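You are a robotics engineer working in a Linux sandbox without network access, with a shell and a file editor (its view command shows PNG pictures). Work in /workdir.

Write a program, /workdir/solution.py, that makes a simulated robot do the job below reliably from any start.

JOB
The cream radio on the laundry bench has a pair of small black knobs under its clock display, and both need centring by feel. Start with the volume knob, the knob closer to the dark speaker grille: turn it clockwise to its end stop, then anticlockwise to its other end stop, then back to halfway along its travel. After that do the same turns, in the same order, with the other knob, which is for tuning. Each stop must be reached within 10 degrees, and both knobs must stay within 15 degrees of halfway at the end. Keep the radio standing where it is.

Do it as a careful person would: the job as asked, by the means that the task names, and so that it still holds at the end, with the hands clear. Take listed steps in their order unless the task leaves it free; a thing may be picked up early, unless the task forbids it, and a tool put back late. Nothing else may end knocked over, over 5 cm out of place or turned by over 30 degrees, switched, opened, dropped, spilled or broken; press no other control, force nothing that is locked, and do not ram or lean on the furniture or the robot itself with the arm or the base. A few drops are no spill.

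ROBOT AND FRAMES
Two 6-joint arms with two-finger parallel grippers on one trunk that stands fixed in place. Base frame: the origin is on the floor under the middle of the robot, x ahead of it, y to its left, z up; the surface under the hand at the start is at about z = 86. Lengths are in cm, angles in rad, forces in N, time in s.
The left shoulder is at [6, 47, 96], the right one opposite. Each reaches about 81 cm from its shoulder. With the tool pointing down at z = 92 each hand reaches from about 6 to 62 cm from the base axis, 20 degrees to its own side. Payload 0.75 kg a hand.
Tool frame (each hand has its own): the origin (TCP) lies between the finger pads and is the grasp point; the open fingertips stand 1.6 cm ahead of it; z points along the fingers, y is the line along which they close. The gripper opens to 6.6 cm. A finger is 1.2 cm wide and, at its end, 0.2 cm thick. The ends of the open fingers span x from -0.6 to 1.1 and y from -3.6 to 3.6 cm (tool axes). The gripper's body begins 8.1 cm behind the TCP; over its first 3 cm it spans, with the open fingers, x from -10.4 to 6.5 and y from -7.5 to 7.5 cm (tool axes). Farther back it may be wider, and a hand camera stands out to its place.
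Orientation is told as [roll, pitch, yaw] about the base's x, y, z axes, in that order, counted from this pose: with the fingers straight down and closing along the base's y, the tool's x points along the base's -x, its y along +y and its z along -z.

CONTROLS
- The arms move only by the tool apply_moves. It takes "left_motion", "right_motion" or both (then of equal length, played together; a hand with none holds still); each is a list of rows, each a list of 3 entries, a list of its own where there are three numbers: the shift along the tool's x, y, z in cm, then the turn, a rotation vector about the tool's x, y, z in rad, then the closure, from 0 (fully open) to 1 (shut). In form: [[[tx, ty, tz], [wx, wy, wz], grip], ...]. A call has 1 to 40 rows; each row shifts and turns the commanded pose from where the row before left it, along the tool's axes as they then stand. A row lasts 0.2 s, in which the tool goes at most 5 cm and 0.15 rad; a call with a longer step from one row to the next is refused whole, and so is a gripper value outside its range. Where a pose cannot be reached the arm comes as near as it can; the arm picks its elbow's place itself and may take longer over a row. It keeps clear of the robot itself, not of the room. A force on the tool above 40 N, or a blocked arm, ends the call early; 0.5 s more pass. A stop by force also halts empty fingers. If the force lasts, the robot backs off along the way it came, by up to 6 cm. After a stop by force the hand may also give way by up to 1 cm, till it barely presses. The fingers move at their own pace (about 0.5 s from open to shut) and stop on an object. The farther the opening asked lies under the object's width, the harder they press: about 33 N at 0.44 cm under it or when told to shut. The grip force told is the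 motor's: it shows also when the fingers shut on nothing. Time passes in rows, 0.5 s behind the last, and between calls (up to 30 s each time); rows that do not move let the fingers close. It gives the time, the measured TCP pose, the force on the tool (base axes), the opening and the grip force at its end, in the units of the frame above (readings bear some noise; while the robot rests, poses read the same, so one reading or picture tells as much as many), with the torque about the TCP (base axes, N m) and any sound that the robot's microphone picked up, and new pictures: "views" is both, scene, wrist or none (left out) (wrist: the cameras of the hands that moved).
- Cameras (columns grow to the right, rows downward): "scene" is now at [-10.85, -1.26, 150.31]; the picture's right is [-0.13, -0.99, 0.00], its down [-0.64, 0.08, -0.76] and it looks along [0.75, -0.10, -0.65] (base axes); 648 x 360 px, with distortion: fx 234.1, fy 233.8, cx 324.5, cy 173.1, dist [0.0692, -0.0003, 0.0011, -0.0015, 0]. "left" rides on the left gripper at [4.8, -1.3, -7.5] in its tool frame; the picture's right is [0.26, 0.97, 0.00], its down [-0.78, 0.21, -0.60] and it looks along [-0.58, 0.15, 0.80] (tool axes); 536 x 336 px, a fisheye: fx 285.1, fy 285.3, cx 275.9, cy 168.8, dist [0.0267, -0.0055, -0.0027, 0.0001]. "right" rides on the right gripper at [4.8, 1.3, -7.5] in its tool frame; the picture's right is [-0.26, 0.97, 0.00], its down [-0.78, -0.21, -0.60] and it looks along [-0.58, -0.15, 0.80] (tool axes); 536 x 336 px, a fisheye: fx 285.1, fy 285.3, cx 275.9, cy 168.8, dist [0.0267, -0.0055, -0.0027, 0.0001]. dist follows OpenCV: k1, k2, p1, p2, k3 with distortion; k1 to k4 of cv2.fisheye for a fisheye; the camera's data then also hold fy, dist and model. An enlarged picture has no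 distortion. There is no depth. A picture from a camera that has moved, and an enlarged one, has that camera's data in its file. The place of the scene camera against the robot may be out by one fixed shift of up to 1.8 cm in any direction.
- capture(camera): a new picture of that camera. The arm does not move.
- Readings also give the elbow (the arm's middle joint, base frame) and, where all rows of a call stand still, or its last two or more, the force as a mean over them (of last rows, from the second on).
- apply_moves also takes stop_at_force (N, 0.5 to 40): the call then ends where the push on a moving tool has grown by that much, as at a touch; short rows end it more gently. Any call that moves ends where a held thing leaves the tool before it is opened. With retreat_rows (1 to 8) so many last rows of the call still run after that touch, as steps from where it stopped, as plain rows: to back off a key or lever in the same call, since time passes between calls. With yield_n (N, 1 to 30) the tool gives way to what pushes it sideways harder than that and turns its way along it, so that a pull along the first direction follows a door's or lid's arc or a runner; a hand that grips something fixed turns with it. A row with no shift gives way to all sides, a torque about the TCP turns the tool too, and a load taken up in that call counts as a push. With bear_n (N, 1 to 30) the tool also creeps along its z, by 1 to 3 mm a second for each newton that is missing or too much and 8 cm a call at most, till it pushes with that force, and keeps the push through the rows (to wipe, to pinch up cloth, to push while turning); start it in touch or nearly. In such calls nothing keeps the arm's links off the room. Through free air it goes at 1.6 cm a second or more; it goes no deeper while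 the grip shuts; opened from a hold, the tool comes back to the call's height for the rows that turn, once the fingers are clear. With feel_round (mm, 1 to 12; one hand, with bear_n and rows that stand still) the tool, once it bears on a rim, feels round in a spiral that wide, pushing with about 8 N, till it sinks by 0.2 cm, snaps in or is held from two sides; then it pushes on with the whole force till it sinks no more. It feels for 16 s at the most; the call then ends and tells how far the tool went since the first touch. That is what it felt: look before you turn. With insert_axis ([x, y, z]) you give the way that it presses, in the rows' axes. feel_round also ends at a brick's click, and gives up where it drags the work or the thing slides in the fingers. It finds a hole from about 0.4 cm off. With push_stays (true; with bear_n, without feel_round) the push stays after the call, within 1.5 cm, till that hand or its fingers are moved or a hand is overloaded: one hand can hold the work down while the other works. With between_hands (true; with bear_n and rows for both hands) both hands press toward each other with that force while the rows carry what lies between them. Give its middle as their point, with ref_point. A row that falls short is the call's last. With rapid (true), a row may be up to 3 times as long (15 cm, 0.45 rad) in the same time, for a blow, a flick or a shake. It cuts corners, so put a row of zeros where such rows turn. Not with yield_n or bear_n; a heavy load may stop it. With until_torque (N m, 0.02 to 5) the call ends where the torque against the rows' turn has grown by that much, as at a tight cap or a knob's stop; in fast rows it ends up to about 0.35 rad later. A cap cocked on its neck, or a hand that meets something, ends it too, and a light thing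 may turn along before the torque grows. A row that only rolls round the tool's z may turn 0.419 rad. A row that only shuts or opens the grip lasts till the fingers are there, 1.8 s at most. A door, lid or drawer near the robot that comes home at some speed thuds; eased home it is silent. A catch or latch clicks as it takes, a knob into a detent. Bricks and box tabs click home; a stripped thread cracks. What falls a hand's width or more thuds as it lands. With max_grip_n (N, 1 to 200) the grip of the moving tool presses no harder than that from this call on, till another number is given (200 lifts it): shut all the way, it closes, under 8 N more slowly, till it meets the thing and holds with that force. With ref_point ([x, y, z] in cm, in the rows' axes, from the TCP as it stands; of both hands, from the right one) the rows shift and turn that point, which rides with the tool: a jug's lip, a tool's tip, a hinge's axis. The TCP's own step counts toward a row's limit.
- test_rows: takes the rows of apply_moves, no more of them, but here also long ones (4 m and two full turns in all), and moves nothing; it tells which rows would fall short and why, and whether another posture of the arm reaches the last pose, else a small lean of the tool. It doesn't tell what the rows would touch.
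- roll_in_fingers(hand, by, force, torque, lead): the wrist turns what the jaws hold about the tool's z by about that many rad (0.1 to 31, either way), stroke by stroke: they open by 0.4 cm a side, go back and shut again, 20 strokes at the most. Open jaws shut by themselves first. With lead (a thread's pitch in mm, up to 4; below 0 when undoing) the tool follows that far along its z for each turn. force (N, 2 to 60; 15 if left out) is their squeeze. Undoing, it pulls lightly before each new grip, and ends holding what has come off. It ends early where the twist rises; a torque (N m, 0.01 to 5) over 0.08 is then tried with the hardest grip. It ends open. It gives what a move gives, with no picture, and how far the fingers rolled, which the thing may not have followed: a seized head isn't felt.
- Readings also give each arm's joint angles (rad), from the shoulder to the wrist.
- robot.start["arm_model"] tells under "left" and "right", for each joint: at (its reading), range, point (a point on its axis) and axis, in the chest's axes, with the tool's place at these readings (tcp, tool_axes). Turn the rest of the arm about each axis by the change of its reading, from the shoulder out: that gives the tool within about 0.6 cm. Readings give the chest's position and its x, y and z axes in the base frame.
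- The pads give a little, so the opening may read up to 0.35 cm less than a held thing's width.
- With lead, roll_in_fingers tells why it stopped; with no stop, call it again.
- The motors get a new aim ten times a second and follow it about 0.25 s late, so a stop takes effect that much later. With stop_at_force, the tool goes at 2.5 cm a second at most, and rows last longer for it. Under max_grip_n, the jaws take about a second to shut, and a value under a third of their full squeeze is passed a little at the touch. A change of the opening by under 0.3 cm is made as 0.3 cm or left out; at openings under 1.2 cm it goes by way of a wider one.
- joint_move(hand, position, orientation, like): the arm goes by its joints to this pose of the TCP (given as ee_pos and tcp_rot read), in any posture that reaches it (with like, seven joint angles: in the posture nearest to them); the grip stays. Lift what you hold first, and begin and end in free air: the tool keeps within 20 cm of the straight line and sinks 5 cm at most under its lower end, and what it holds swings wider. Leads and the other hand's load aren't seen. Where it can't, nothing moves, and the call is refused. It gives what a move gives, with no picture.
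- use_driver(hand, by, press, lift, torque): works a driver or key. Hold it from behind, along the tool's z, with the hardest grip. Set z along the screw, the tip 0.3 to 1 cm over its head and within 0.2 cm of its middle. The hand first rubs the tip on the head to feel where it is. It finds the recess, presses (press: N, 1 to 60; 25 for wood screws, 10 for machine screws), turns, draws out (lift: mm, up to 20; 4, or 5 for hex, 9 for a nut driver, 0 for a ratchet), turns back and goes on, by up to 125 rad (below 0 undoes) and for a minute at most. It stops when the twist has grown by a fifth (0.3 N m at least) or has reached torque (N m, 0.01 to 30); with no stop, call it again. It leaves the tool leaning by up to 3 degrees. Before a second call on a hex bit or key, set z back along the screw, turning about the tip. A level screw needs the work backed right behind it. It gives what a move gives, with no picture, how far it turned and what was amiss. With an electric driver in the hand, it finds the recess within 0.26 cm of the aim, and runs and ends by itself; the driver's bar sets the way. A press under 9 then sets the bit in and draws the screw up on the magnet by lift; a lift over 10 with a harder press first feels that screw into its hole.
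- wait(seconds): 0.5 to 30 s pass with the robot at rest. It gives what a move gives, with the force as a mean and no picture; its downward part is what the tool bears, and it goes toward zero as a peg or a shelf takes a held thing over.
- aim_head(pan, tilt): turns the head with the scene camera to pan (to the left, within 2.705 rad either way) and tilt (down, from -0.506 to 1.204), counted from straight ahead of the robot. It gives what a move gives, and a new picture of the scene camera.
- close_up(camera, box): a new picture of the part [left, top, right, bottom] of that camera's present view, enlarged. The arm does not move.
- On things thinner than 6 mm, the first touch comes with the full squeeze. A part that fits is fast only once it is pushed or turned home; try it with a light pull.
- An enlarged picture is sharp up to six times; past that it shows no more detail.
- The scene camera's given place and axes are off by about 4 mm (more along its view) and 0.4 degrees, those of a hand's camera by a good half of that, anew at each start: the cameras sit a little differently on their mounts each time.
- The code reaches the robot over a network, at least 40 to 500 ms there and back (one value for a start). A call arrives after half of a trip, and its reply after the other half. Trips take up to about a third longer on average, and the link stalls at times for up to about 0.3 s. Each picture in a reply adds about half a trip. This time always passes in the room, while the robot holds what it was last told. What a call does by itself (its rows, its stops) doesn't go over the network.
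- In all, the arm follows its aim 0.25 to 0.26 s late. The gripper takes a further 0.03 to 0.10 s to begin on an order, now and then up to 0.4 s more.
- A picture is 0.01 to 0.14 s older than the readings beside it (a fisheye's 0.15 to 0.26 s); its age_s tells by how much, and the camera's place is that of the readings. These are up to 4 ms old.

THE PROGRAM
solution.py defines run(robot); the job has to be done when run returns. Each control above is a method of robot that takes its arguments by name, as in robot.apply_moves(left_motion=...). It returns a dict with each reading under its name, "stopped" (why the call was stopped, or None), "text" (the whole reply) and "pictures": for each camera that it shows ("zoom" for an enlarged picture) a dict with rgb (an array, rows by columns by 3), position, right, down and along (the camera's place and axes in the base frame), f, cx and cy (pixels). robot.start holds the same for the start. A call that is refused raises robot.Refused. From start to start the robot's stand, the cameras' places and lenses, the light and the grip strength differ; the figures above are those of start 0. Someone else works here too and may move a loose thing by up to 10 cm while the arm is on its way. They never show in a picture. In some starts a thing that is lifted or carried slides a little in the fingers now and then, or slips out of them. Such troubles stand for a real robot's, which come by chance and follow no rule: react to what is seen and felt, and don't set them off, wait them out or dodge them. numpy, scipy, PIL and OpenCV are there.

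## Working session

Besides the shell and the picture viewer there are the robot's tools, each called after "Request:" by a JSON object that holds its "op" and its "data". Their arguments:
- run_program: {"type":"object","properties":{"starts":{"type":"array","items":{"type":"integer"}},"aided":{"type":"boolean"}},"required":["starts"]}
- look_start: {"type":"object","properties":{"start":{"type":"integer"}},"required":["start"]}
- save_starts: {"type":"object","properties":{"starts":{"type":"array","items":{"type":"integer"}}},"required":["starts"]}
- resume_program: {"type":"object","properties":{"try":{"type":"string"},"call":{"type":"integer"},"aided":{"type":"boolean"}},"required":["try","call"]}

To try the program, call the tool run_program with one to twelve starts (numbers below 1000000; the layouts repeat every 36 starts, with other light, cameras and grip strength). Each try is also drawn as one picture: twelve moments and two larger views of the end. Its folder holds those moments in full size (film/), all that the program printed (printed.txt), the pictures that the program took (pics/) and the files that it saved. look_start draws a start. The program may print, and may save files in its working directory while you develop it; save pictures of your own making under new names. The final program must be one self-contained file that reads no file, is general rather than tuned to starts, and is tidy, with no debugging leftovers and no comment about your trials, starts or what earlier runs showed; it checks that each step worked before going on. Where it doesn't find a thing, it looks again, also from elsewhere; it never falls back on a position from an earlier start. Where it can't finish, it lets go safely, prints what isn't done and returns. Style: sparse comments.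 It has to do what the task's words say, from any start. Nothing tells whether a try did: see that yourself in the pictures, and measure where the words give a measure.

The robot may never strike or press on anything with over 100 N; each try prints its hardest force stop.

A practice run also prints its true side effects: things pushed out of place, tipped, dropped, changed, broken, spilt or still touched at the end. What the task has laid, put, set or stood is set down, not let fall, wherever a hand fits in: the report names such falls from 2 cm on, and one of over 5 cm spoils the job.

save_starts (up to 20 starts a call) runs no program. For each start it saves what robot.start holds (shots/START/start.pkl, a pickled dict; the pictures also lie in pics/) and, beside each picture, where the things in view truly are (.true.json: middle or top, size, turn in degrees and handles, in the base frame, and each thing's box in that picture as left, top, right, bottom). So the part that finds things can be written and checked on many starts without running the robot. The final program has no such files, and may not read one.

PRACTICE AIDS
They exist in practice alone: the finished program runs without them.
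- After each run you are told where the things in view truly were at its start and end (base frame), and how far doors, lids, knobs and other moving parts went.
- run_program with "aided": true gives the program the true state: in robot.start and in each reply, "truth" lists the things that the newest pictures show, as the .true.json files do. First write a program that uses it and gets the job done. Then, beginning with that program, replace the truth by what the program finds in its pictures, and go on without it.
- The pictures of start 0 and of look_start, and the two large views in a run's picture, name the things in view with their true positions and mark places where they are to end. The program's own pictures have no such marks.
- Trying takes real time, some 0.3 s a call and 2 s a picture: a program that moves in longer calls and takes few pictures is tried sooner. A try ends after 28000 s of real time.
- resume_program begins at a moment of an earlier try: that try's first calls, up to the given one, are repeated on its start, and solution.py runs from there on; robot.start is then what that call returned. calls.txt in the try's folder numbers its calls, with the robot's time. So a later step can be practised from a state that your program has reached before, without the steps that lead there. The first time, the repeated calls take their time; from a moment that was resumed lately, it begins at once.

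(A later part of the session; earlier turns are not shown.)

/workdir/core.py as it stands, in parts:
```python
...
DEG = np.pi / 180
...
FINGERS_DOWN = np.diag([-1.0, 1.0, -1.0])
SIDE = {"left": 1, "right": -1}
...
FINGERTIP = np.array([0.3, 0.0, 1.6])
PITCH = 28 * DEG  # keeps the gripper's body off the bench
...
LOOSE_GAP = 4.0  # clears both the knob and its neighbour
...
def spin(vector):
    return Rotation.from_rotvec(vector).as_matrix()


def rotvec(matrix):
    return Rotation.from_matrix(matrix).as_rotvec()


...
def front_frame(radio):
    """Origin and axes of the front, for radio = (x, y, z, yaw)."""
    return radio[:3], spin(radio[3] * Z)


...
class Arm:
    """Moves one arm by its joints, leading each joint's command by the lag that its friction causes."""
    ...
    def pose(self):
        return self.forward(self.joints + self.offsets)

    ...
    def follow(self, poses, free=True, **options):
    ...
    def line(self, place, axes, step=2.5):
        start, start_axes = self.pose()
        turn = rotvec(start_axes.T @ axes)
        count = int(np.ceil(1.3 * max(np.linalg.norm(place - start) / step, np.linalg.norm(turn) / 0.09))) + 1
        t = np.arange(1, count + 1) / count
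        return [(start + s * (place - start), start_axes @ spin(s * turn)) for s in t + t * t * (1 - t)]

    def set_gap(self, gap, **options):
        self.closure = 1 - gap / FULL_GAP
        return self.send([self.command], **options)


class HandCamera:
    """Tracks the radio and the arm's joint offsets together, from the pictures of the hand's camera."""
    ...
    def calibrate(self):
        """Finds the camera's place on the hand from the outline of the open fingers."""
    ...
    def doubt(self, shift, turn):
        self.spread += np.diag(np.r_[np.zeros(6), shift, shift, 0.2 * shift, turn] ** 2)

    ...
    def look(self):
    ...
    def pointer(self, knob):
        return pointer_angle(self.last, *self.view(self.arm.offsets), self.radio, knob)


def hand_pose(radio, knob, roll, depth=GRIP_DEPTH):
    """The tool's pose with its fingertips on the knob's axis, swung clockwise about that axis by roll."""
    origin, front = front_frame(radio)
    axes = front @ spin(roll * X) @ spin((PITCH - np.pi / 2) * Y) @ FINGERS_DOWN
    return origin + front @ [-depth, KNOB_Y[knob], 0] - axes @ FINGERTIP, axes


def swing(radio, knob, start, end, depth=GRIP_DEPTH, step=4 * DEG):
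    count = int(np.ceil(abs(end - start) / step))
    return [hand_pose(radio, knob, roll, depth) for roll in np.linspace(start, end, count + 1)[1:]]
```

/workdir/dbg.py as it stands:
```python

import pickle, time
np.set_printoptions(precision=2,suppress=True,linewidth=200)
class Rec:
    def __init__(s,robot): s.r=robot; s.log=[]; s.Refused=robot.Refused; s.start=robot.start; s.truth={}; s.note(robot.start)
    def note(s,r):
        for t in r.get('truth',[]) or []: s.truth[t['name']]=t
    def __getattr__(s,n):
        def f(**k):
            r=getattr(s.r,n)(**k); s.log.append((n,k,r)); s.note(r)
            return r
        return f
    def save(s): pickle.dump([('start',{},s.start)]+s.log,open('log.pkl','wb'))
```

View /workdir/pics/m.png

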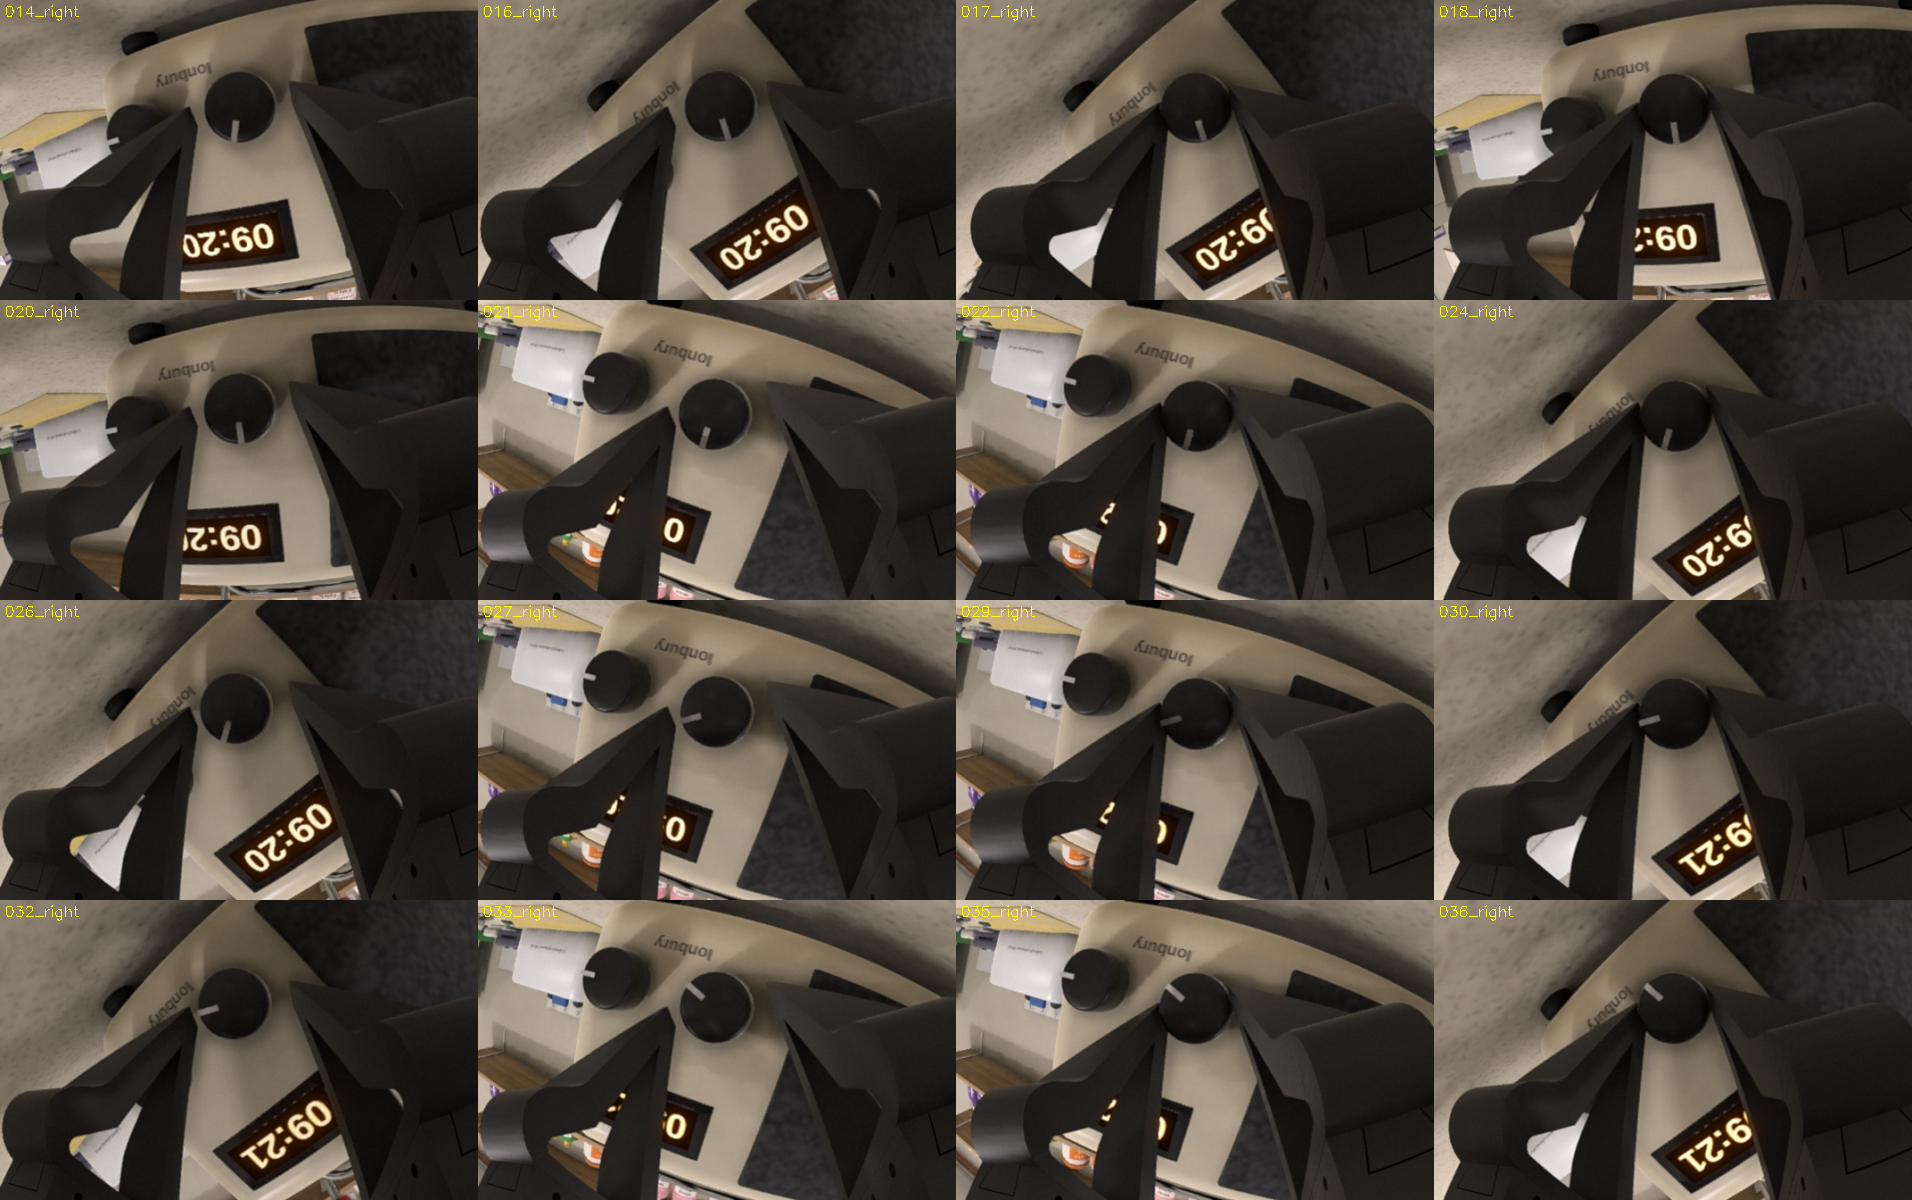

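```bash
cd /workdir; cat > exp2.py <<'E'
def run(robot):
    robot=Rec(robot)
    try: body(robot)
    finally: robot.save()
def body(robot):
    arms={h:Arm(robot,h) for h in SIDE}
    k=np.array(robot.truth['radio volume knob']['pivot'])
    for h,a in arms.items(): a.follow(a.line(np.array([24,SIDE[h]*28,112.]),FINGERS_DOWN))
    h='right' if k[1]<2.5 else 'left'
    a=arms[h]; cam=HandCamera(a); m0=cam.mount
    print('calib',cam.calibrate(),cam.mount-m0)
    cam.radio=np.r_[k,0]; cam.doubt(2,.1)
    def rep(tag,look=True,knob='volume'):
        ok=cam.look() if look else None
        o,F=front_frame(cam.radio); p,R=a.pose(); tip=(p+R@FINGERTIP-o)@F
        Rr=F.T@R@(spin((PITCH-np.pi/2)*Y)@FINGERS_DOWN).T; r=a.reply; T=robot.truth
        pa=cam.pointer(knob) if look else None
        print(f"{tag:8s} t{r['time_s']:.0f}",cam.dbg if look and not ok else '','tip',tip,'rot',(rotvec(Rr)/DEG).round(1),'radio',cam.radio*[1,1,1,57.3],'ptr',pa and round(pa/DEG,1),'true',T['radio volume knob']['now'],T['radio']['tilt'],
          'gap',a.gap,r[h+'_grip_force'],'Tx',r[h+'_torque'][0],'e',((a.joints-a.command)*1000).round(0),r['stopped'] or '')
    def now():
        o,F=front_frame(cam.radio); return rotvec(F.T@a.pose()[1]@(spin((PITCH-np.pi/2)*Y)@FINGERS_DOWN).T)[0]
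    def turn(by):
        o,F=front_frame(cam.radio); p,R=a.pose(); n=int(np.ceil(abs(by)/(4*DEG)))
        return [(o+spin(F[:,0]*t)@(p-o),spin(F[:,0]*t)@R) for t in np.linspace(0,by,n+1)[1:]]
    W=dict(views='wrist')
    p,R=hand_pose(cam.radio,'volume',0,14)
    a.follow(a.line(p+2*Z,R),**W); rep('view')
    a.follow(a.line(*hand_pose(cam.radio,'volume',0,4.5)),**W); rep('near')
    a.set_gap(LOOSE_GAP)
    s=-SIDE[h]
    a.follow(swing(cam.radio,'volume',0,25*DEG*s,4.5),**W); rep('+25')
    a.follow(swing(cam.radio,'volume',25*DEG*s,-30*DEG*s,4.5),**W); rep('-30')
    a.follow(swing(cam.radio,'volume',-30*DEG*s,0,4.5),**W); rep('0')
    print('offsets',a.offsets/DEG,'lag',a.lag[1]*1000,a.lag[-1]*1000)
    a.follow(a.line(*hand_pose(cam.radio,'volume',0,2.2),step=.8),**W); rep('close')
    a.follow(a.line(*hand_pose(cam.radio,'volume',0),step=.5),**W); rep('in')
    def stroke(way,g,thr):
        print('---',way,g,thr)
        a.follow(swing(cam.radio,'volume',now(),-way*32*DEG,step=6*DEG)+swing(cam.radio,'volume',-way*32*DEG,-way*24*DEG,step=2*DEG),**W); rep('ready')
        a.set_gap(0,max_grip_n=g); rep('grip',False)
        cam.doubt(.3,.02)
        a.follow(turn(way*52*DEG),free=False,until_torque=thr,**W); rep('turned')
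        cam.doubt(.3,.02)
        a.set_gap(LOOSE_GAP); rep('open',False)
    for g,thr in ((12,.05),(12,.08),(12,.11),(18,.1),(18,.15),(25,.2)): stroke(-1,g,thr)
    for g,thr in ((12,.05),(12,.05),(12,.08),(18,.08),(18,.1),(18,.1),(18,.1)): stroke(1,g,thr)
    a.follow(a.line(*hand_pose(cam.radio,'volume',now(),6),step=1),**W); rep('out')
E
cat core.py dbg.py exp2.py > solution.py
```

```text
(no output)
```

Request:
{"op": "run_program", "data": {"starts": [0,1], "aided": true}}

```text
start 0: the program crashed; ended at 64 s after 24 calls; force stops 0; side effects: none; picture: runs/007_start0/film.png
truly, at the start (base frame, cm): radio volume knob middle [40.0, -4.7, 91.6], turned to 20.0 degrees (shut 0.0, open 270.0); radio tuning knob middle [40.0, -9.4, 91.6], turned to 90.0 degrees (shut 0.0, open 270.0); radio middle [45.1, 0.5, 95.6], turned -90.0 degrees; stud press lever middle [55.3, -13.0, 116.9], turned to -0.0 degrees (shut 0.0, open 32.0); stud press ram middle [64.4, -13.0, 97.6], slid to -0.0 (shut 0.0, open 3.1); ultrasonic cleaner time button middle [65.8, -32.5, 97.8], slid to -0.0 (shut 0.0, open 0.2); yellow bib middle [56.9, -36.9, 86.1], its own corners [[49.1, -48.0, 86.1], [64.2, -48.0, 86.1], [64.6, -26.3, 86.1], [48.9, -26.2, 86.1]], 100% lying open
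truly, at the end (base frame, cm): radio volume knob middle [39.9, -4.8, 91.6], turned to 0.0 degrees (shut 0.0, open 270.0); radio tuning knob middle [39.9, -9.5, 91.6], turned to 89.9 degrees (shut 0.0, open 270.0); radio middle [45.0, 0.4, 95.6], turned -90.0 degrees; stud press ram middle [64.4, -13.0, 97.6], slid to -0.0 (shut 0.0, open 3.1); stud press lever middle [55.3, -13.0, 116.9], turned to -0.0 degrees (shut 0.0, open 32.0); yellow bib middle [56.9, -36.9, 86.1], its own corners [[49.1, -48.0, 86.1], [64.2, -48.0, 86.1], [64.6, -26.3, 86.1], [48.9, -26.2, 86.1]], 100% lying open; white napkin middle [66.5, 23.9, 88.2], its own corners [[52.2, 38.4, 88.3], [52.1, 10.3, 88.3], [80.3, 9.9, 88.3], [80.4, 38.0, 88.3]], 100% lying open; pressing board middle [66.5, 24.0, 87.1], turned -90.0 degrees
truly, parts that move: radio volume knob turns from 0 (shut) to 270 (open) degrees: 20 at the start, -0 to 20.4 on the way, 0 at the end; radio tuning knob turns from 0 (shut) to 270 (open) degrees: 90 at the start, 89.8 to 90.3 on the way, 89.9 at the end; stud press lever turns from 0 (shut) to 32 (open) degrees: -0 at the start, -0 to -0 on the way, -0 at the end; stud press ram slides from 0 (shut) to 31 (open) mm: -0 at the start, -0 to -0 on the way, -0 at the end; ultrasonic cleaner time button slides from 0 (shut) to 2 (open) mm: -0 at the start, -0 to -0 on the way, -0 at the end
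    t50  tip [-0.71  0.77  1.75] rot [-23.7  -1.5   0. ] radio [40.5  -4.51 91.26  0.79] ptr None true 0.1 0 gap 4.0 0.1 Tx -0.08 e [ -6. -19.  17.  -7.  -9.   9.] 
--- -1 12 0.11
ready    t54  tip [-0.43 -0.18  0.6 ] rot [24.8 -0.5  0.3] radio [40.51 -4.53 91.27  0.7 ] ptr 0.8 true 0.1 0 gap 4.0 0.0 Tx 0.06 e [-13. -34.  27. -26. -13.  26.] 
grip     t56  tip [-0.46 -0.22  0.55] rot [24.6 -0.4 -0. ] radio [40.51 -4.53 91.27  0.7 ] ptr None true 0.2 0 gap 2.68 10.2 Tx 0.04 e [-12. -33.  25. -16. -10.  17.] 
turned   t62  tip [-0.56  0.65  1.81] rot [-19.9  -1.1   0.6] radio [40.48 -4.53 91.28  0.7 ] ptr 1.3 true -0.0 0 gap 0.0 0.1 Tx 0.05 e [-10. -26.  22. -17. -11.  17.] stopped in row 12 (right hand): the held thing left the tool; the commanded pose is now the measured one
open     t64  tip [-0.56  0.65  1.8 ] rot [-19.8  -1.1   0.7] radio [40.48 -4.53 91.28  0.7 ] ptr None true 0.0 0 gap 4.0 0.1 Tx -0.09 e [-10. -27.  24. -18. -13.  21.] 
--- -1 18 0.1
Traceback (most recent call last):
  File "solution.py", line 435, in run
    try: body(robot)
         ~~~~^^^^^^^
  File "solution.py", line 477, in body
    for g,thr in ((12,.05),(12,.08),(12,.11),(18,.1),(18,.15),(25,.2)): stroke(-1,g,thr)
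                                                                        ~~~~~~^^^^^^^^^^
  File "solution.py", line 471, in stroke
    a.follow(swing(cam.radio,'volume',now(),-way*32*DEG,step=6*DEG)+swing(cam.radio,'volume',-way*32*DEG,-way*24*DEG,step=2*DEG),**W); rep('ready')
    ~~~~~~~~^^^^^^^^^^^^^^^^^^^^^^^^^^^^^^^^^^^^^^^^^^^^^^^^^^^^^^^^^^^^^^^^^^^^^^^^^^^^^^^^^^^^^^^^^^^^^^^^^^^^^^^^^^^^^^^^^^^^^^^^^
  File "solution.py", line 309, in follow
    stopped = self.send(commands + commands[-1:], **options)
  File "solution.py", line 293, in send
    self.take(self.robot.apply_moves(**{self.hand + "_motion": rows}, **options))
              ~~~~~~~~~~~~~~~~~~~~~~^^^^^^^^^^^^^^^^^^^^^^^^^^^^^^^^^^^^^^^^^^^^
  File "solution.py", line 429, in f
    r=getattr(s.r,n)(**k); s.log.append((n,k,r)); s.note(r)
Refused: row 1 steps farther than a row can; nothing moved

start 1: the program crashed; ended at 63 s after 24 calls; force stops 0; side effects: none; picture: runs/007_start1/film.png
truly, at the start (base frame, cm): radio volume knob middle [40.0, 5.3, 91.6], turned to 20.0 degrees (shut 0.0, open 270.0); radio tuning knob middle [40.0, 0.6, 91.6], turned to 90.0 degrees (shut 0.0, open 270.0); radio middle [45.1, 10.5, 95.6], turned -90.0 degrees; stud press lever middle [55.3, -3.0, 116.9], turned to -0.0 degrees (shut 0.0, open 32.0); stud press ram middle [64.4, -3.0, 97.6], slid to -0.0 (shut 0.0, open 3.1); yellow bib middle [56.9, -26.9, 86.1], its own corners [[49.1, -38.0, 86.1], [64.2, -38.0, 86.1], [64.6, -16.3, 86.1], [48.9, -16.2, 86.1]], 100% lying open; ultrasonic cleaner time button middle [65.8, -22.5, 97.8], slid to -0.0 (shut 0.0, open 0.2); silver bangle middle [54.4, -43.5, 86.3], turned 0.0 degrees; ultrasonic cleaner middle [71.6, -30.0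, 91.8], turned -90.0 degrees; ultrasonic cleaner lid middle [73.4, -30.0, 98.1], turned to -0.0 degrees (shut 0.0, open 100.0)
truly, at the end (base frame, cm): radio volume knob middle [38.9, 5.6, 91.6], turned to 0.0 degrees (shut 0.0, open 270.0); radio tuning knob middle [38.7, 1.0, 91.6], turned to 75.3 degrees (shut 0.0, open 270.0); radio middle [44.3, 10.6, 95.6], turned -93.0 degrees; stud press ram middle [64.4, -3.0, 97.6], slid to -0.0 (shut 0.0, open 3.1); stud press lever middle [55.3, -3.0, 116.9], turned to -0.0 degrees (shut 0.0, open 32.0); yellow bib middle [56.9, -26.9, 86.1], its own corners [[49.1, -38.0, 86.1], [64.2, -38.0, 86.1], [64.6, -16.3, 86.1], [48.9, -16.2, 86.1]], 100% lying open; white napkin middle [66.5, 33.9, 88.2], its own corners [[52.2, 48.4, 88.3], [52.1, 20.3, 88.3], [80.3, 19.9, 88.3], [80.4, 48.0, 88.3]], 100% lying open; ultrasonic cleaner time button middle [65.8, -22.5, 97.8], slid to -0.0 (shut 0.0, open 0.2); pressing board middle [66.5, 34.0, 87.1], turned -90.0 degrees; silver bangle middle [54.4, -43.5, 86.3], turned 0.0 degrees
truly, parts that move: radio volume knob turns from 0 (shut) to 270 (open) degrees: 20 at the start, 0 to 20 on the way, 0 at the end; radio tuning knob turns from 0 (shut) to 270 (open) degrees: 90 at the start, 74.9 to 90 on the way, 75.3 at the end; stud press lever turns from 0 (shut) to 32 (open) degrees: -0 at the start, -0 to -0 on the way, -0 at the end; stud press ram slides from 0 (shut) to 31 (open) mm: -0 at the start, -0 to -0 on the way, -0 at the end; ultrasonic cleaner time button slides from 0 (shut) to 2 (open) mm: -0 at the start, -0 to -0 on the way, -0 at the end; ultrasonic cleaner lid turns from 0 (shut) to 100 (open) degrees: -0 at the start, -0 to -0 on the way, -0 at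 the end
97 91.31 -1.67] ptr 356.3 true -0.0 0 gap 2.13 9.2 Tx 0.1 e [ 13.  63. -19.  19.   6. -31.] 
open     t50  tip [-0.36 -0.67 -1.61] rot [-25.5   2.1   1.9] radio [38.92  4.97 91.31 -1.67] ptr None true 0.0 0 gap 4.03 0.1 Tx -0.07 e [  9.  57. -20.  26.   7. -35.] 
--- -1 12 0.11
ready    t54  tip [-0.62 -0.09 -0.76] rot [25.2  0.6  0.2] radio [38.89  4.98 91.33 -1.69] ptr 358.2 true 0.0 0 gap 4.03 0.3 Tx 0.18 e [  3.  70. -39.  10.  23. -30.] 
grip     t56  tip [-0.55  0.15 -0.48] rot [24.3  0.4  0.4] radio [38.89  4.98 91.33 -1.69] ptr None true -0.0 0 gap 2.74 10.0 Tx 0.25 e [ -0.  57. -24.   6.  17. -11.] 
turned   t61  tip [-0.69 -0.51 -1.06] rot [-27.1   1.6   1.4] radio [38.47  5.2  91.32 -3.17] ptr 356.5 true -0.0 0 gap 2.55 9.9 Tx 0.2 e [  9.  58. -20.  19.   2. -36.] 
open     t62  tip [-0.49 -0.26 -0.86] rot [-27.4   1.3   2. ] radio [38.47  5.2  91.32 -3.17] ptr None true 0.0 0 gap 4.03 0.2 Tx 0.0 e [  5.  55. -20.  23.   8. -34.] 
--- -1 18 0.1
Traceback (most recent call last):
  File "solution.py", line 435, in run
    try: body(robot)
         ~~~~^^^^^^^
  File "solution.py", line 477, in body
    for g,thr in ((12,.05),(12,.08),(12,.11),(18,.1),(18,.15),(25,.2)): stroke(-1,g,thr)
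                                                                        ~~~~~~^^^^^^^^^^
  File "solution.py", line 471, in stroke
    a.follow(swing(cam.radio,'volume',now(),-way*32*DEG,step=6*DEG)+swing(cam.radio,'volume',-way*32*DEG,-way*24*DEG,step=2*DEG),**W); rep('ready')
    ~~~~~~~~^^^^^^^^^^^^^^^^^^^^^^^^^^^^^^^^^^^^^^^^^^^^^^^^^^^^^^^^^^^^^^^^^^^^^^^^^^^^^^^^^^^^^^^^^^^^^^^^^^^^^^^^^^^^^^^^^^^^^^^^^
  File "solution.py", line 309, in follow
    stopped = self.send(commands + commands[-1:], **options)
  File "solution.py", line 293, in send
    self.take(self.robot.apply_moves(**{self.hand + "_motion": rows}, **options))
              ~~~~~~~~~~~~~~~~~~~~~~^^^^^^^^^^^^^^^^^^^^^^^^^^^^^^^^^^^^^^^^^^^^
  File "solution.py", line 429, in f
    r=getattr(s.r,n)(**k); s.log.append((n,k,r)); s.note(r)
Refused: row 2 steps farther than a row can; nothing moved
```

```bash
cd /workdir; cat runs/007_start0/printed.txt | cut -c1-230; cat runs/007_start1/printed.txt | cut -c1-230
```

```text
calib True [0.01 0.32 0.19]
view     t10  tip [-13.92  -0.45   1.69] rot [-3.3  0.7  0.6] radio [40.58 -4.9  91.41 -0.17] ptr 20.3 true 20.0 0 gap 6.6 0.0 Tx 0.15 e [ -3. -10.  12.   2.  -1.  -3.] 
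near     t13  tip [-4.69 -0.06  0.05] rot [-0.1 -0.2  0.1] radio [40.6  -4.5  91.44  0.89] ptr 20.7 true 20.0 0 gap 6.6 0.1 Tx -0.08 e [ 3. -9. 10. -1.  6.  0.] 
+25      t16  tip [-4.44  0.02 -0.37] rot [24.5  0.5 -0. ] radio [40.59 -4.51 91.42  0.79] ptr 21.0 true 20.0 0 gap 4.0 0.1 Tx 0.07 e [ -1.  27.  -8.  10.  -1. -12.] 
-30      t20  tip [-4.43 -0.03 -0.08] rot [-29.7  -0.   -0.2] radio [40.6  -4.37 91.4   0.88] ptr 20.5 true 20.0 0 gap 4.0 0.0 Tx 0.15 e [-4. -6.  7. -3. -1.  5.] 
0        t23  tip [-4.57  0.   -0.26] rot [-0.5  0.1 -0. ] radio [40.61 -4.37 91.38  0.89] ptr 20.8 true 20.0 0 gap 4.0 0.1 Tx -0.15 e [  2.  29.  -8.   8.   5. -11.] 
offsets [ 0.    0.32  0.17  0.52 -0.44 -3.15] lag [-3.36 -7.66 -7.85 -2.92 -1.5  -8.95] [ 1.12 26.85  8.33  6.87  3.78  2.75]
close    t25  tip [-2.28 -0.04  0.12] rot [-0.2 -0.4  0.1] radio [40.6  -4.35 91.34  0.91] ptr 20.8 true 20.0 0 gap 4.0 0.1 Tx -0.05 e [ 4. -9. 12. -1.  8.  6.] 
in       t27  tip [-0.66  0.07  0.02] rot [-0.1 -0.2  0.1] radio [40.64 -4.4  91.32  0.87] ptr 21.0 true 20.0 0 gap 4.0 0.1 Tx -0.05 e [ 3. -5.  9. -2.  9.  5.] 
--- -1 12 0.05
ready    t30  tip [-0.64 -0.03  0.1 ] rot [24.   0.2  0.1] radio [40.6  -4.4  91.31  0.8 ] ptr 21.3 true 20.0 0 gap 4.0 0.0 Tx 0.03 e [ -4. -12.  11.   1.  -7.  -1.] 
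grip     t32  tip [-0.63 -0.04  0.1 ] rot [24.  -0.1 -0.1] radio [40.6  -4.4  91.31  0.8 ] ptr None true 20.4 0 gap 2.68 9.3 Tx 0.11 e [-2. -9.  9.  0.  1.  2.] 
turned   t36  tip [-0.65  0.07  0.2 ] rot [-15.9  -0.3  -0.1] radio [40.57 -4.51 91.23  0.  ] ptr 1.2 true 0.5 0 gap 2.68 9.7 Tx -0.21 e [ -4. -10.  10.  -1.  -4.   2.] stopped in row 11 (right hand): the torque grew by the amount
open     t38  tip [-0.64  0.19  0.15] rot [-15.5  -0.2   0.3] radio [40.57 -4.51 91.23  0.  ] ptr None true 0.5 0 gap 3.96 0.0 Tx -0.11 e [ -4. -11.  13.  -2. -14.   5.] 
--- -1 12 0.08
ready    t41  tip [-0.57 -0.19  0.57] rot [25.  -0.2 -0.6] radio [40.52 -4.52 91.23  0.77] ptr 1.3 true 0.5 0 gap 3.96 0.2 Tx 0.02 e [ -9. -29.  25. -13. -14.  16.] 
grip     t43  tip [-0.55 -0.21  0.53] rot [24.8 -0.  -0.8] radio [40.52 -4.52 91.23  0.77] ptr None true 0.4 0 gap 2.66 9.3 Tx -0.08 e [ -9. -28.  21.  -4. -13.   8.] 
turned   t49  tip [-0.72  0.77  1.75] rot [-23.7  -1.5   0. ] radio [40.5  -4.51 91.26  0.79] ptr 1.8 true 0.1 0 gap 0.0 0.0 Tx -0.06 e [ -6. -19.  18.  -7.  -9.   9.] stopped in row 13 (right hand): the held thing left the tool; 
open     t50  tip [-0.71  0.77  1.75] rot [-23.7  -1.5   0. ] radio [40.5  -4.51 91.26  0.79] ptr None true 0.1 0 gap 4.0 0.1 Tx -0.08 e [ -6. -19.  17.  -7.  -9.   9.] 
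--- -1 12 0.11
ready    t54  tip [-0.43 -0.18  0.6 ] rot [24.8 -0.5  0.3] radio [40.51 -4.53 91.27  0.7 ] ptr 0.8 true 0.1 0 gap 4.0 0.0 Tx 0.06 e [-13. -34.  27. -26. -13.  26.] 
grip     t56  tip [-0.46 -0.22  0.55] rot [24.6 -0.4 -0. ] radio [40.51 -4.53 91.27  0.7 ] ptr None true 0.2 0 gap 2.68 10.2 Tx 0.04 e [-12. -33.  25. -16. -10.  17.] 
turned   t62  tip [-0.56  0.65  1.81] rot [-19.9  -1.1   0.6] radio [40.48 -4.53 91.28  0.7 ] ptr 1.3 true -0.0 0 gap 0.0 0.1 Tx 0.05 e [-10. -26.  22. -17. -11.  17.] stopped in row 12 (right hand): the held thing left the tool; 
open     t64  tip [-0.56  0.65  1.8 ] rot [-19.8  -1.1   0.7] radio [40.48 -4.53 91.28  0.7 ] ptr None true 0.0 0 gap 4.0 0.1 Tx -0.09 e [-10. -27.  24. -18. -13.  21.] 
--- -1 18 0.1
Traceback (most recent call last):
  File "solution.py", line 435, in run
    try: body(robot)
         ~~~~^^^^^^^
  File "solution.py", line 477, in body
    for g,thr in ((12,.05),(12,.08),(12,.11),(18,.1),(18,.15),(25,.2)): stroke(-1,g,thr)
                                                                        ~~~~~~^^^^^^^^^^
  File "solution.py", line 471, in stroke
    a.follow(swing(cam.radio,'volume',now(),-way*32*DEG,step=6*DEG)+swing(cam.radio,'volume',-way*32*DEG,-way*24*DEG,step=2*DEG),**W); rep('ready')
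    ~~~~~~~~^^^^^^^^^^^^^^^^^^^^^^^^^^^^^^^^^^^^^^^^^^^^^^^^^^^^^^^^^^^^^^^^^^^^^^^^^^^^^^^^^^^^^^^^^^^^^^^^^^^^^^^^^^^^^^^^^^^^^^^^^
  File "solution.py", line 309, in follow
    stopped = self.send(commands + commands[-1:], **options)
  File "solution.py", line 293, in send
    self.take(self.robot.apply_moves(**{self.hand + "_motion": rows}, **options))
              ~~~~~~~~~~~~~~~~~~~~~~^^^^^^^^^^^^^^^^^^^^^^^^^^^^^^^^^^^^^^^^^^^^
  File "solution.py", line 429, in f
    r=getattr(s.r,n)(**k); s.log.append((n,k,r)); s.note(r)
Refused: row 1 steps farther than a row can; nothing moved
calib True [-0.24  0.11 -0.05]
view     t10  tip [-12.82   1.66   1.97] rot [-0.1  0.1  4.7] radio [39.49  2.77 91.61 -4.49] ptr 20.5 true 20.0 0 gap 6.61 0.0 Tx -0.17 e [ -4. -10.   9.   1.  -2.  -3.] 
near     t14  tip [-4.5  -0.63  0.06] rot [-0.4  0.5  0.3] radio [39.59  4.69 91.45 -0.35] ptr 19.0 true 20.0 0 gap 6.61 0.0 Tx 0.12 e [ 2. -6. -1.  9. 12. -2.] 
+25      t17  tip [-4.52 -0.17 -0.36] rot [-24.7   0.6  -0.1] radio [39.52  4.73 91.25 -0.36] ptr 19.3 true 20.0 0 gap 4.0 0.0 Tx 0.04 e [ 2. 27. -9.  7.  4. -6.] 
-30      t21  tip [-4.52 -0.   -0.01] rot [29.8  0.1  0. ] radio [39.49  4.78 91.2  -0.3 ] ptr 18.6 true 20.0 0 gap 4.0 0.2 Tx -0.21 e [-3. -6.  2.  1. -1.  2.] 
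0        t24  tip [-4.45 -0.05 -0.19] rot [ 0.4 -0.3 -0.2] radio [39.49  4.79 91.18 -0.3 ] ptr 18.3 true 20.0 0 gap 4.0 0.1 Tx 0.12 e [ 2. 28. -6. -2.  7. -2.] 
offsets [ 0.02  0.39 -0.2   2.42  2.49  1.5 ] lag [-3.48 -6.89 -6.02 -0.92 -1.8  -3.38] [ 2.19 25.34  2.89  2.3   7.05  1.02]
close    t26  tip [-2.18  0.08 -0.01] rot [-0.1 -0.1  0.1] radio [39.5   4.77 91.21 -0.34] ptr 18.7 true 20.0 0 gap 4.0 0.2 Tx 0.05 e [ 2. -7.  6. -0.  7.  5.] 
in       t28  tip [-0.65 -0.04 -0.02] rot [ 0.1  0.  -0.1] radio [39.53  4.78 91.28 -0.37] ptr 18.3 true 20.0 0 gap 4.0 0.0 Tx 0.15 e [ 1. -7.  3.  2.  5. -3.] 
--- -1 12 0.05
ready    t32  tip [-0.58 -0.06 -0.27] rot [24.4  0.1 -0.2] radio [39.48  4.8  91.31 -0.42] ptr 18.6 true 20.0 0 gap 4.0 0.0 Tx 0.17 e [ 1. 32. -9.  3.  6. -8.] 
grip     t34  tip [-0.5   0.07 -0.16] rot [24.1 -0.1 -0.1] radio [39.48  4.8  91.31 -0.42] ptr None true 19.4 0 gap 2.74 9.6 Tx -0.13 e [-1. 26. -1. -3.  3.  2.] 
turned   t36 (array([25.,  6., 23., 20.]), array([24., 15., 28., 32.])) tip [-0.61  0.04 -0.15] rot [ 3.2  0.  -0.6] radio [39.48  4.8  91.31 -0.42] ptr 356.0 true 1.1 0 gap 2.74 9.6 Tx -0.23 e [ 1. 28. -8.  1.  6. -6.] stopped in
open     t38  tip [-0.61  0.05 -0.12] rot [ 3.4  0.  -0.5] radio [39.48  4.8  91.31 -0.42] ptr None true 0.3 0 gap 4.03 0.0 Tx -0.15 e [  2.  30. -11.   4.  10. -11.] 
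--- -1 12 0.08
ready    t41  tip [-0.57 -0.16 -1.12] rot [26.   0.4  0.6] radio [39.4   4.83 91.3  -0.66] ptr 358.5 true 0.0 0 gap 4.03 0.0 Tx 0.21 e [  3.  67. -35.   7.  24. -24.] 
grip     t43  tip [-0.38  0.23 -0.88] rot [25.5  0.6  1.1] radio [39.4   4.83 91.3  -0.66] ptr None true -0.0 0 gap 2.66 9.9 Tx 0.2 e [ -3.  56. -26.  11.  23. -18.] 
turned   t49  tip [-0.55 -0.85 -1.88] rot [-25.2   2.2   1.4] radio [38.92  4.97 91.31 -1.67] ptr 356.3 true -0.0 0 gap 2.13 9.2 Tx 0.1 e [ 13.  63. -19.  19.   6. -31.] 
open     t50  tip [-0.36 -0.67 -1.61] rot [-25.5   2.1   1.9] radio [38.92  4.97 91.31 -1.67] ptr None true 0.0 0 gap 4.03 0.1 Tx -0.07 e [  9.  57. -20.  26.   7. -35.] 
--- -1 12 0.11
ready    t54  tip [-0.62 -0.09 -0.76] rot [25.2  0.6  0.2] radio [38.89  4.98 91.33 -1.69] ptr 358.2 true 0.0 0 gap 4.03 0.3 Tx 0.18 e [  3.  70. -39.  10.  23. -30.] 
grip     t56  tip [-0.55  0.15 -0.48] rot [24.3  0.4  0.4] radio [38.89  4.98 91.33 -1.69] ptr None true -0.0 0 gap 2.74 10.0 Tx 0.25 e [ -0.  57. -24.   6.  17. -11.] 
turned   t61  tip [-0.69 -0.51 -1.06] rot [-27.1   1.6   1.4] radio [38.47  5.2  91.32 -3.17] ptr 356.5 true -0.0 0 gap 2.55 9.9 Tx 0.2 e [  9.  58. -20.  19.   2. -36.] 
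open     t62  tip [-0.49 -0.26 -0.86] rot [-27.4   1.3   2. ] radio [38.47  5.2  91.32 -3.17] ptr None true 0.0 0 gap 4.03 0.2 Tx 0.0 e [  5.  55. -20.  23.   8. -34.] 
--- -1 18 0.1
Traceback (most recent call last):
  File "solution.py", line 435, in run
    try: body(robot)
         ~~~~^^^^^^^
  File "solution.py", line 477, in body
    for g,thr in ((12,.05),(12,.08),(12,.11),(18,.1),(18,.15),(25,.2)): stroke(-1,g,thr)
                                                                        ~~~~~~^^^^^^^^^^
  File "solution.py", line 471, in stroke
    a.follow(swing(cam.radio,'volume',now(),-way*32*DEG,step=6*DEG)+swing(cam.radio,'volume',-way*32*DEG,-way*24*DEG,step=2*DEG),**W); rep('ready')
    ~~~~~~~~^^^^^^^^^^^^^^^^^^^^^^^^^^^^^^^^^^^^^^^^^^^^^^^^^^^^^^^^^^^^^^^^^^^^^^^^^^^^^^^^^^^^^^^^^^^^^^^^^^^^^^^^^^^^^^^^^^^^^^^^^
  File "solution.py", line 309, in follow
    stopped = self.send(commands + commands[-1:], **options)
  File "solution.py", line 293, in send
    self.take(self.robot.apply_moves(**{self.hand + "_motion": rows}, **options))
              ~~~~~~~~~~~~~~~~~~~~~~^^^^^^^^^^^^^^^^^^^^^^^^^^^^^^^^^^^^^^^^^^^^
  File "solution.py", line 429, in f
    r=getattr(s.r,n)(**k); s.log.append((n,k,r)); s.note(r)
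Refused: row 2 steps farther than a row can; nothing moved
```

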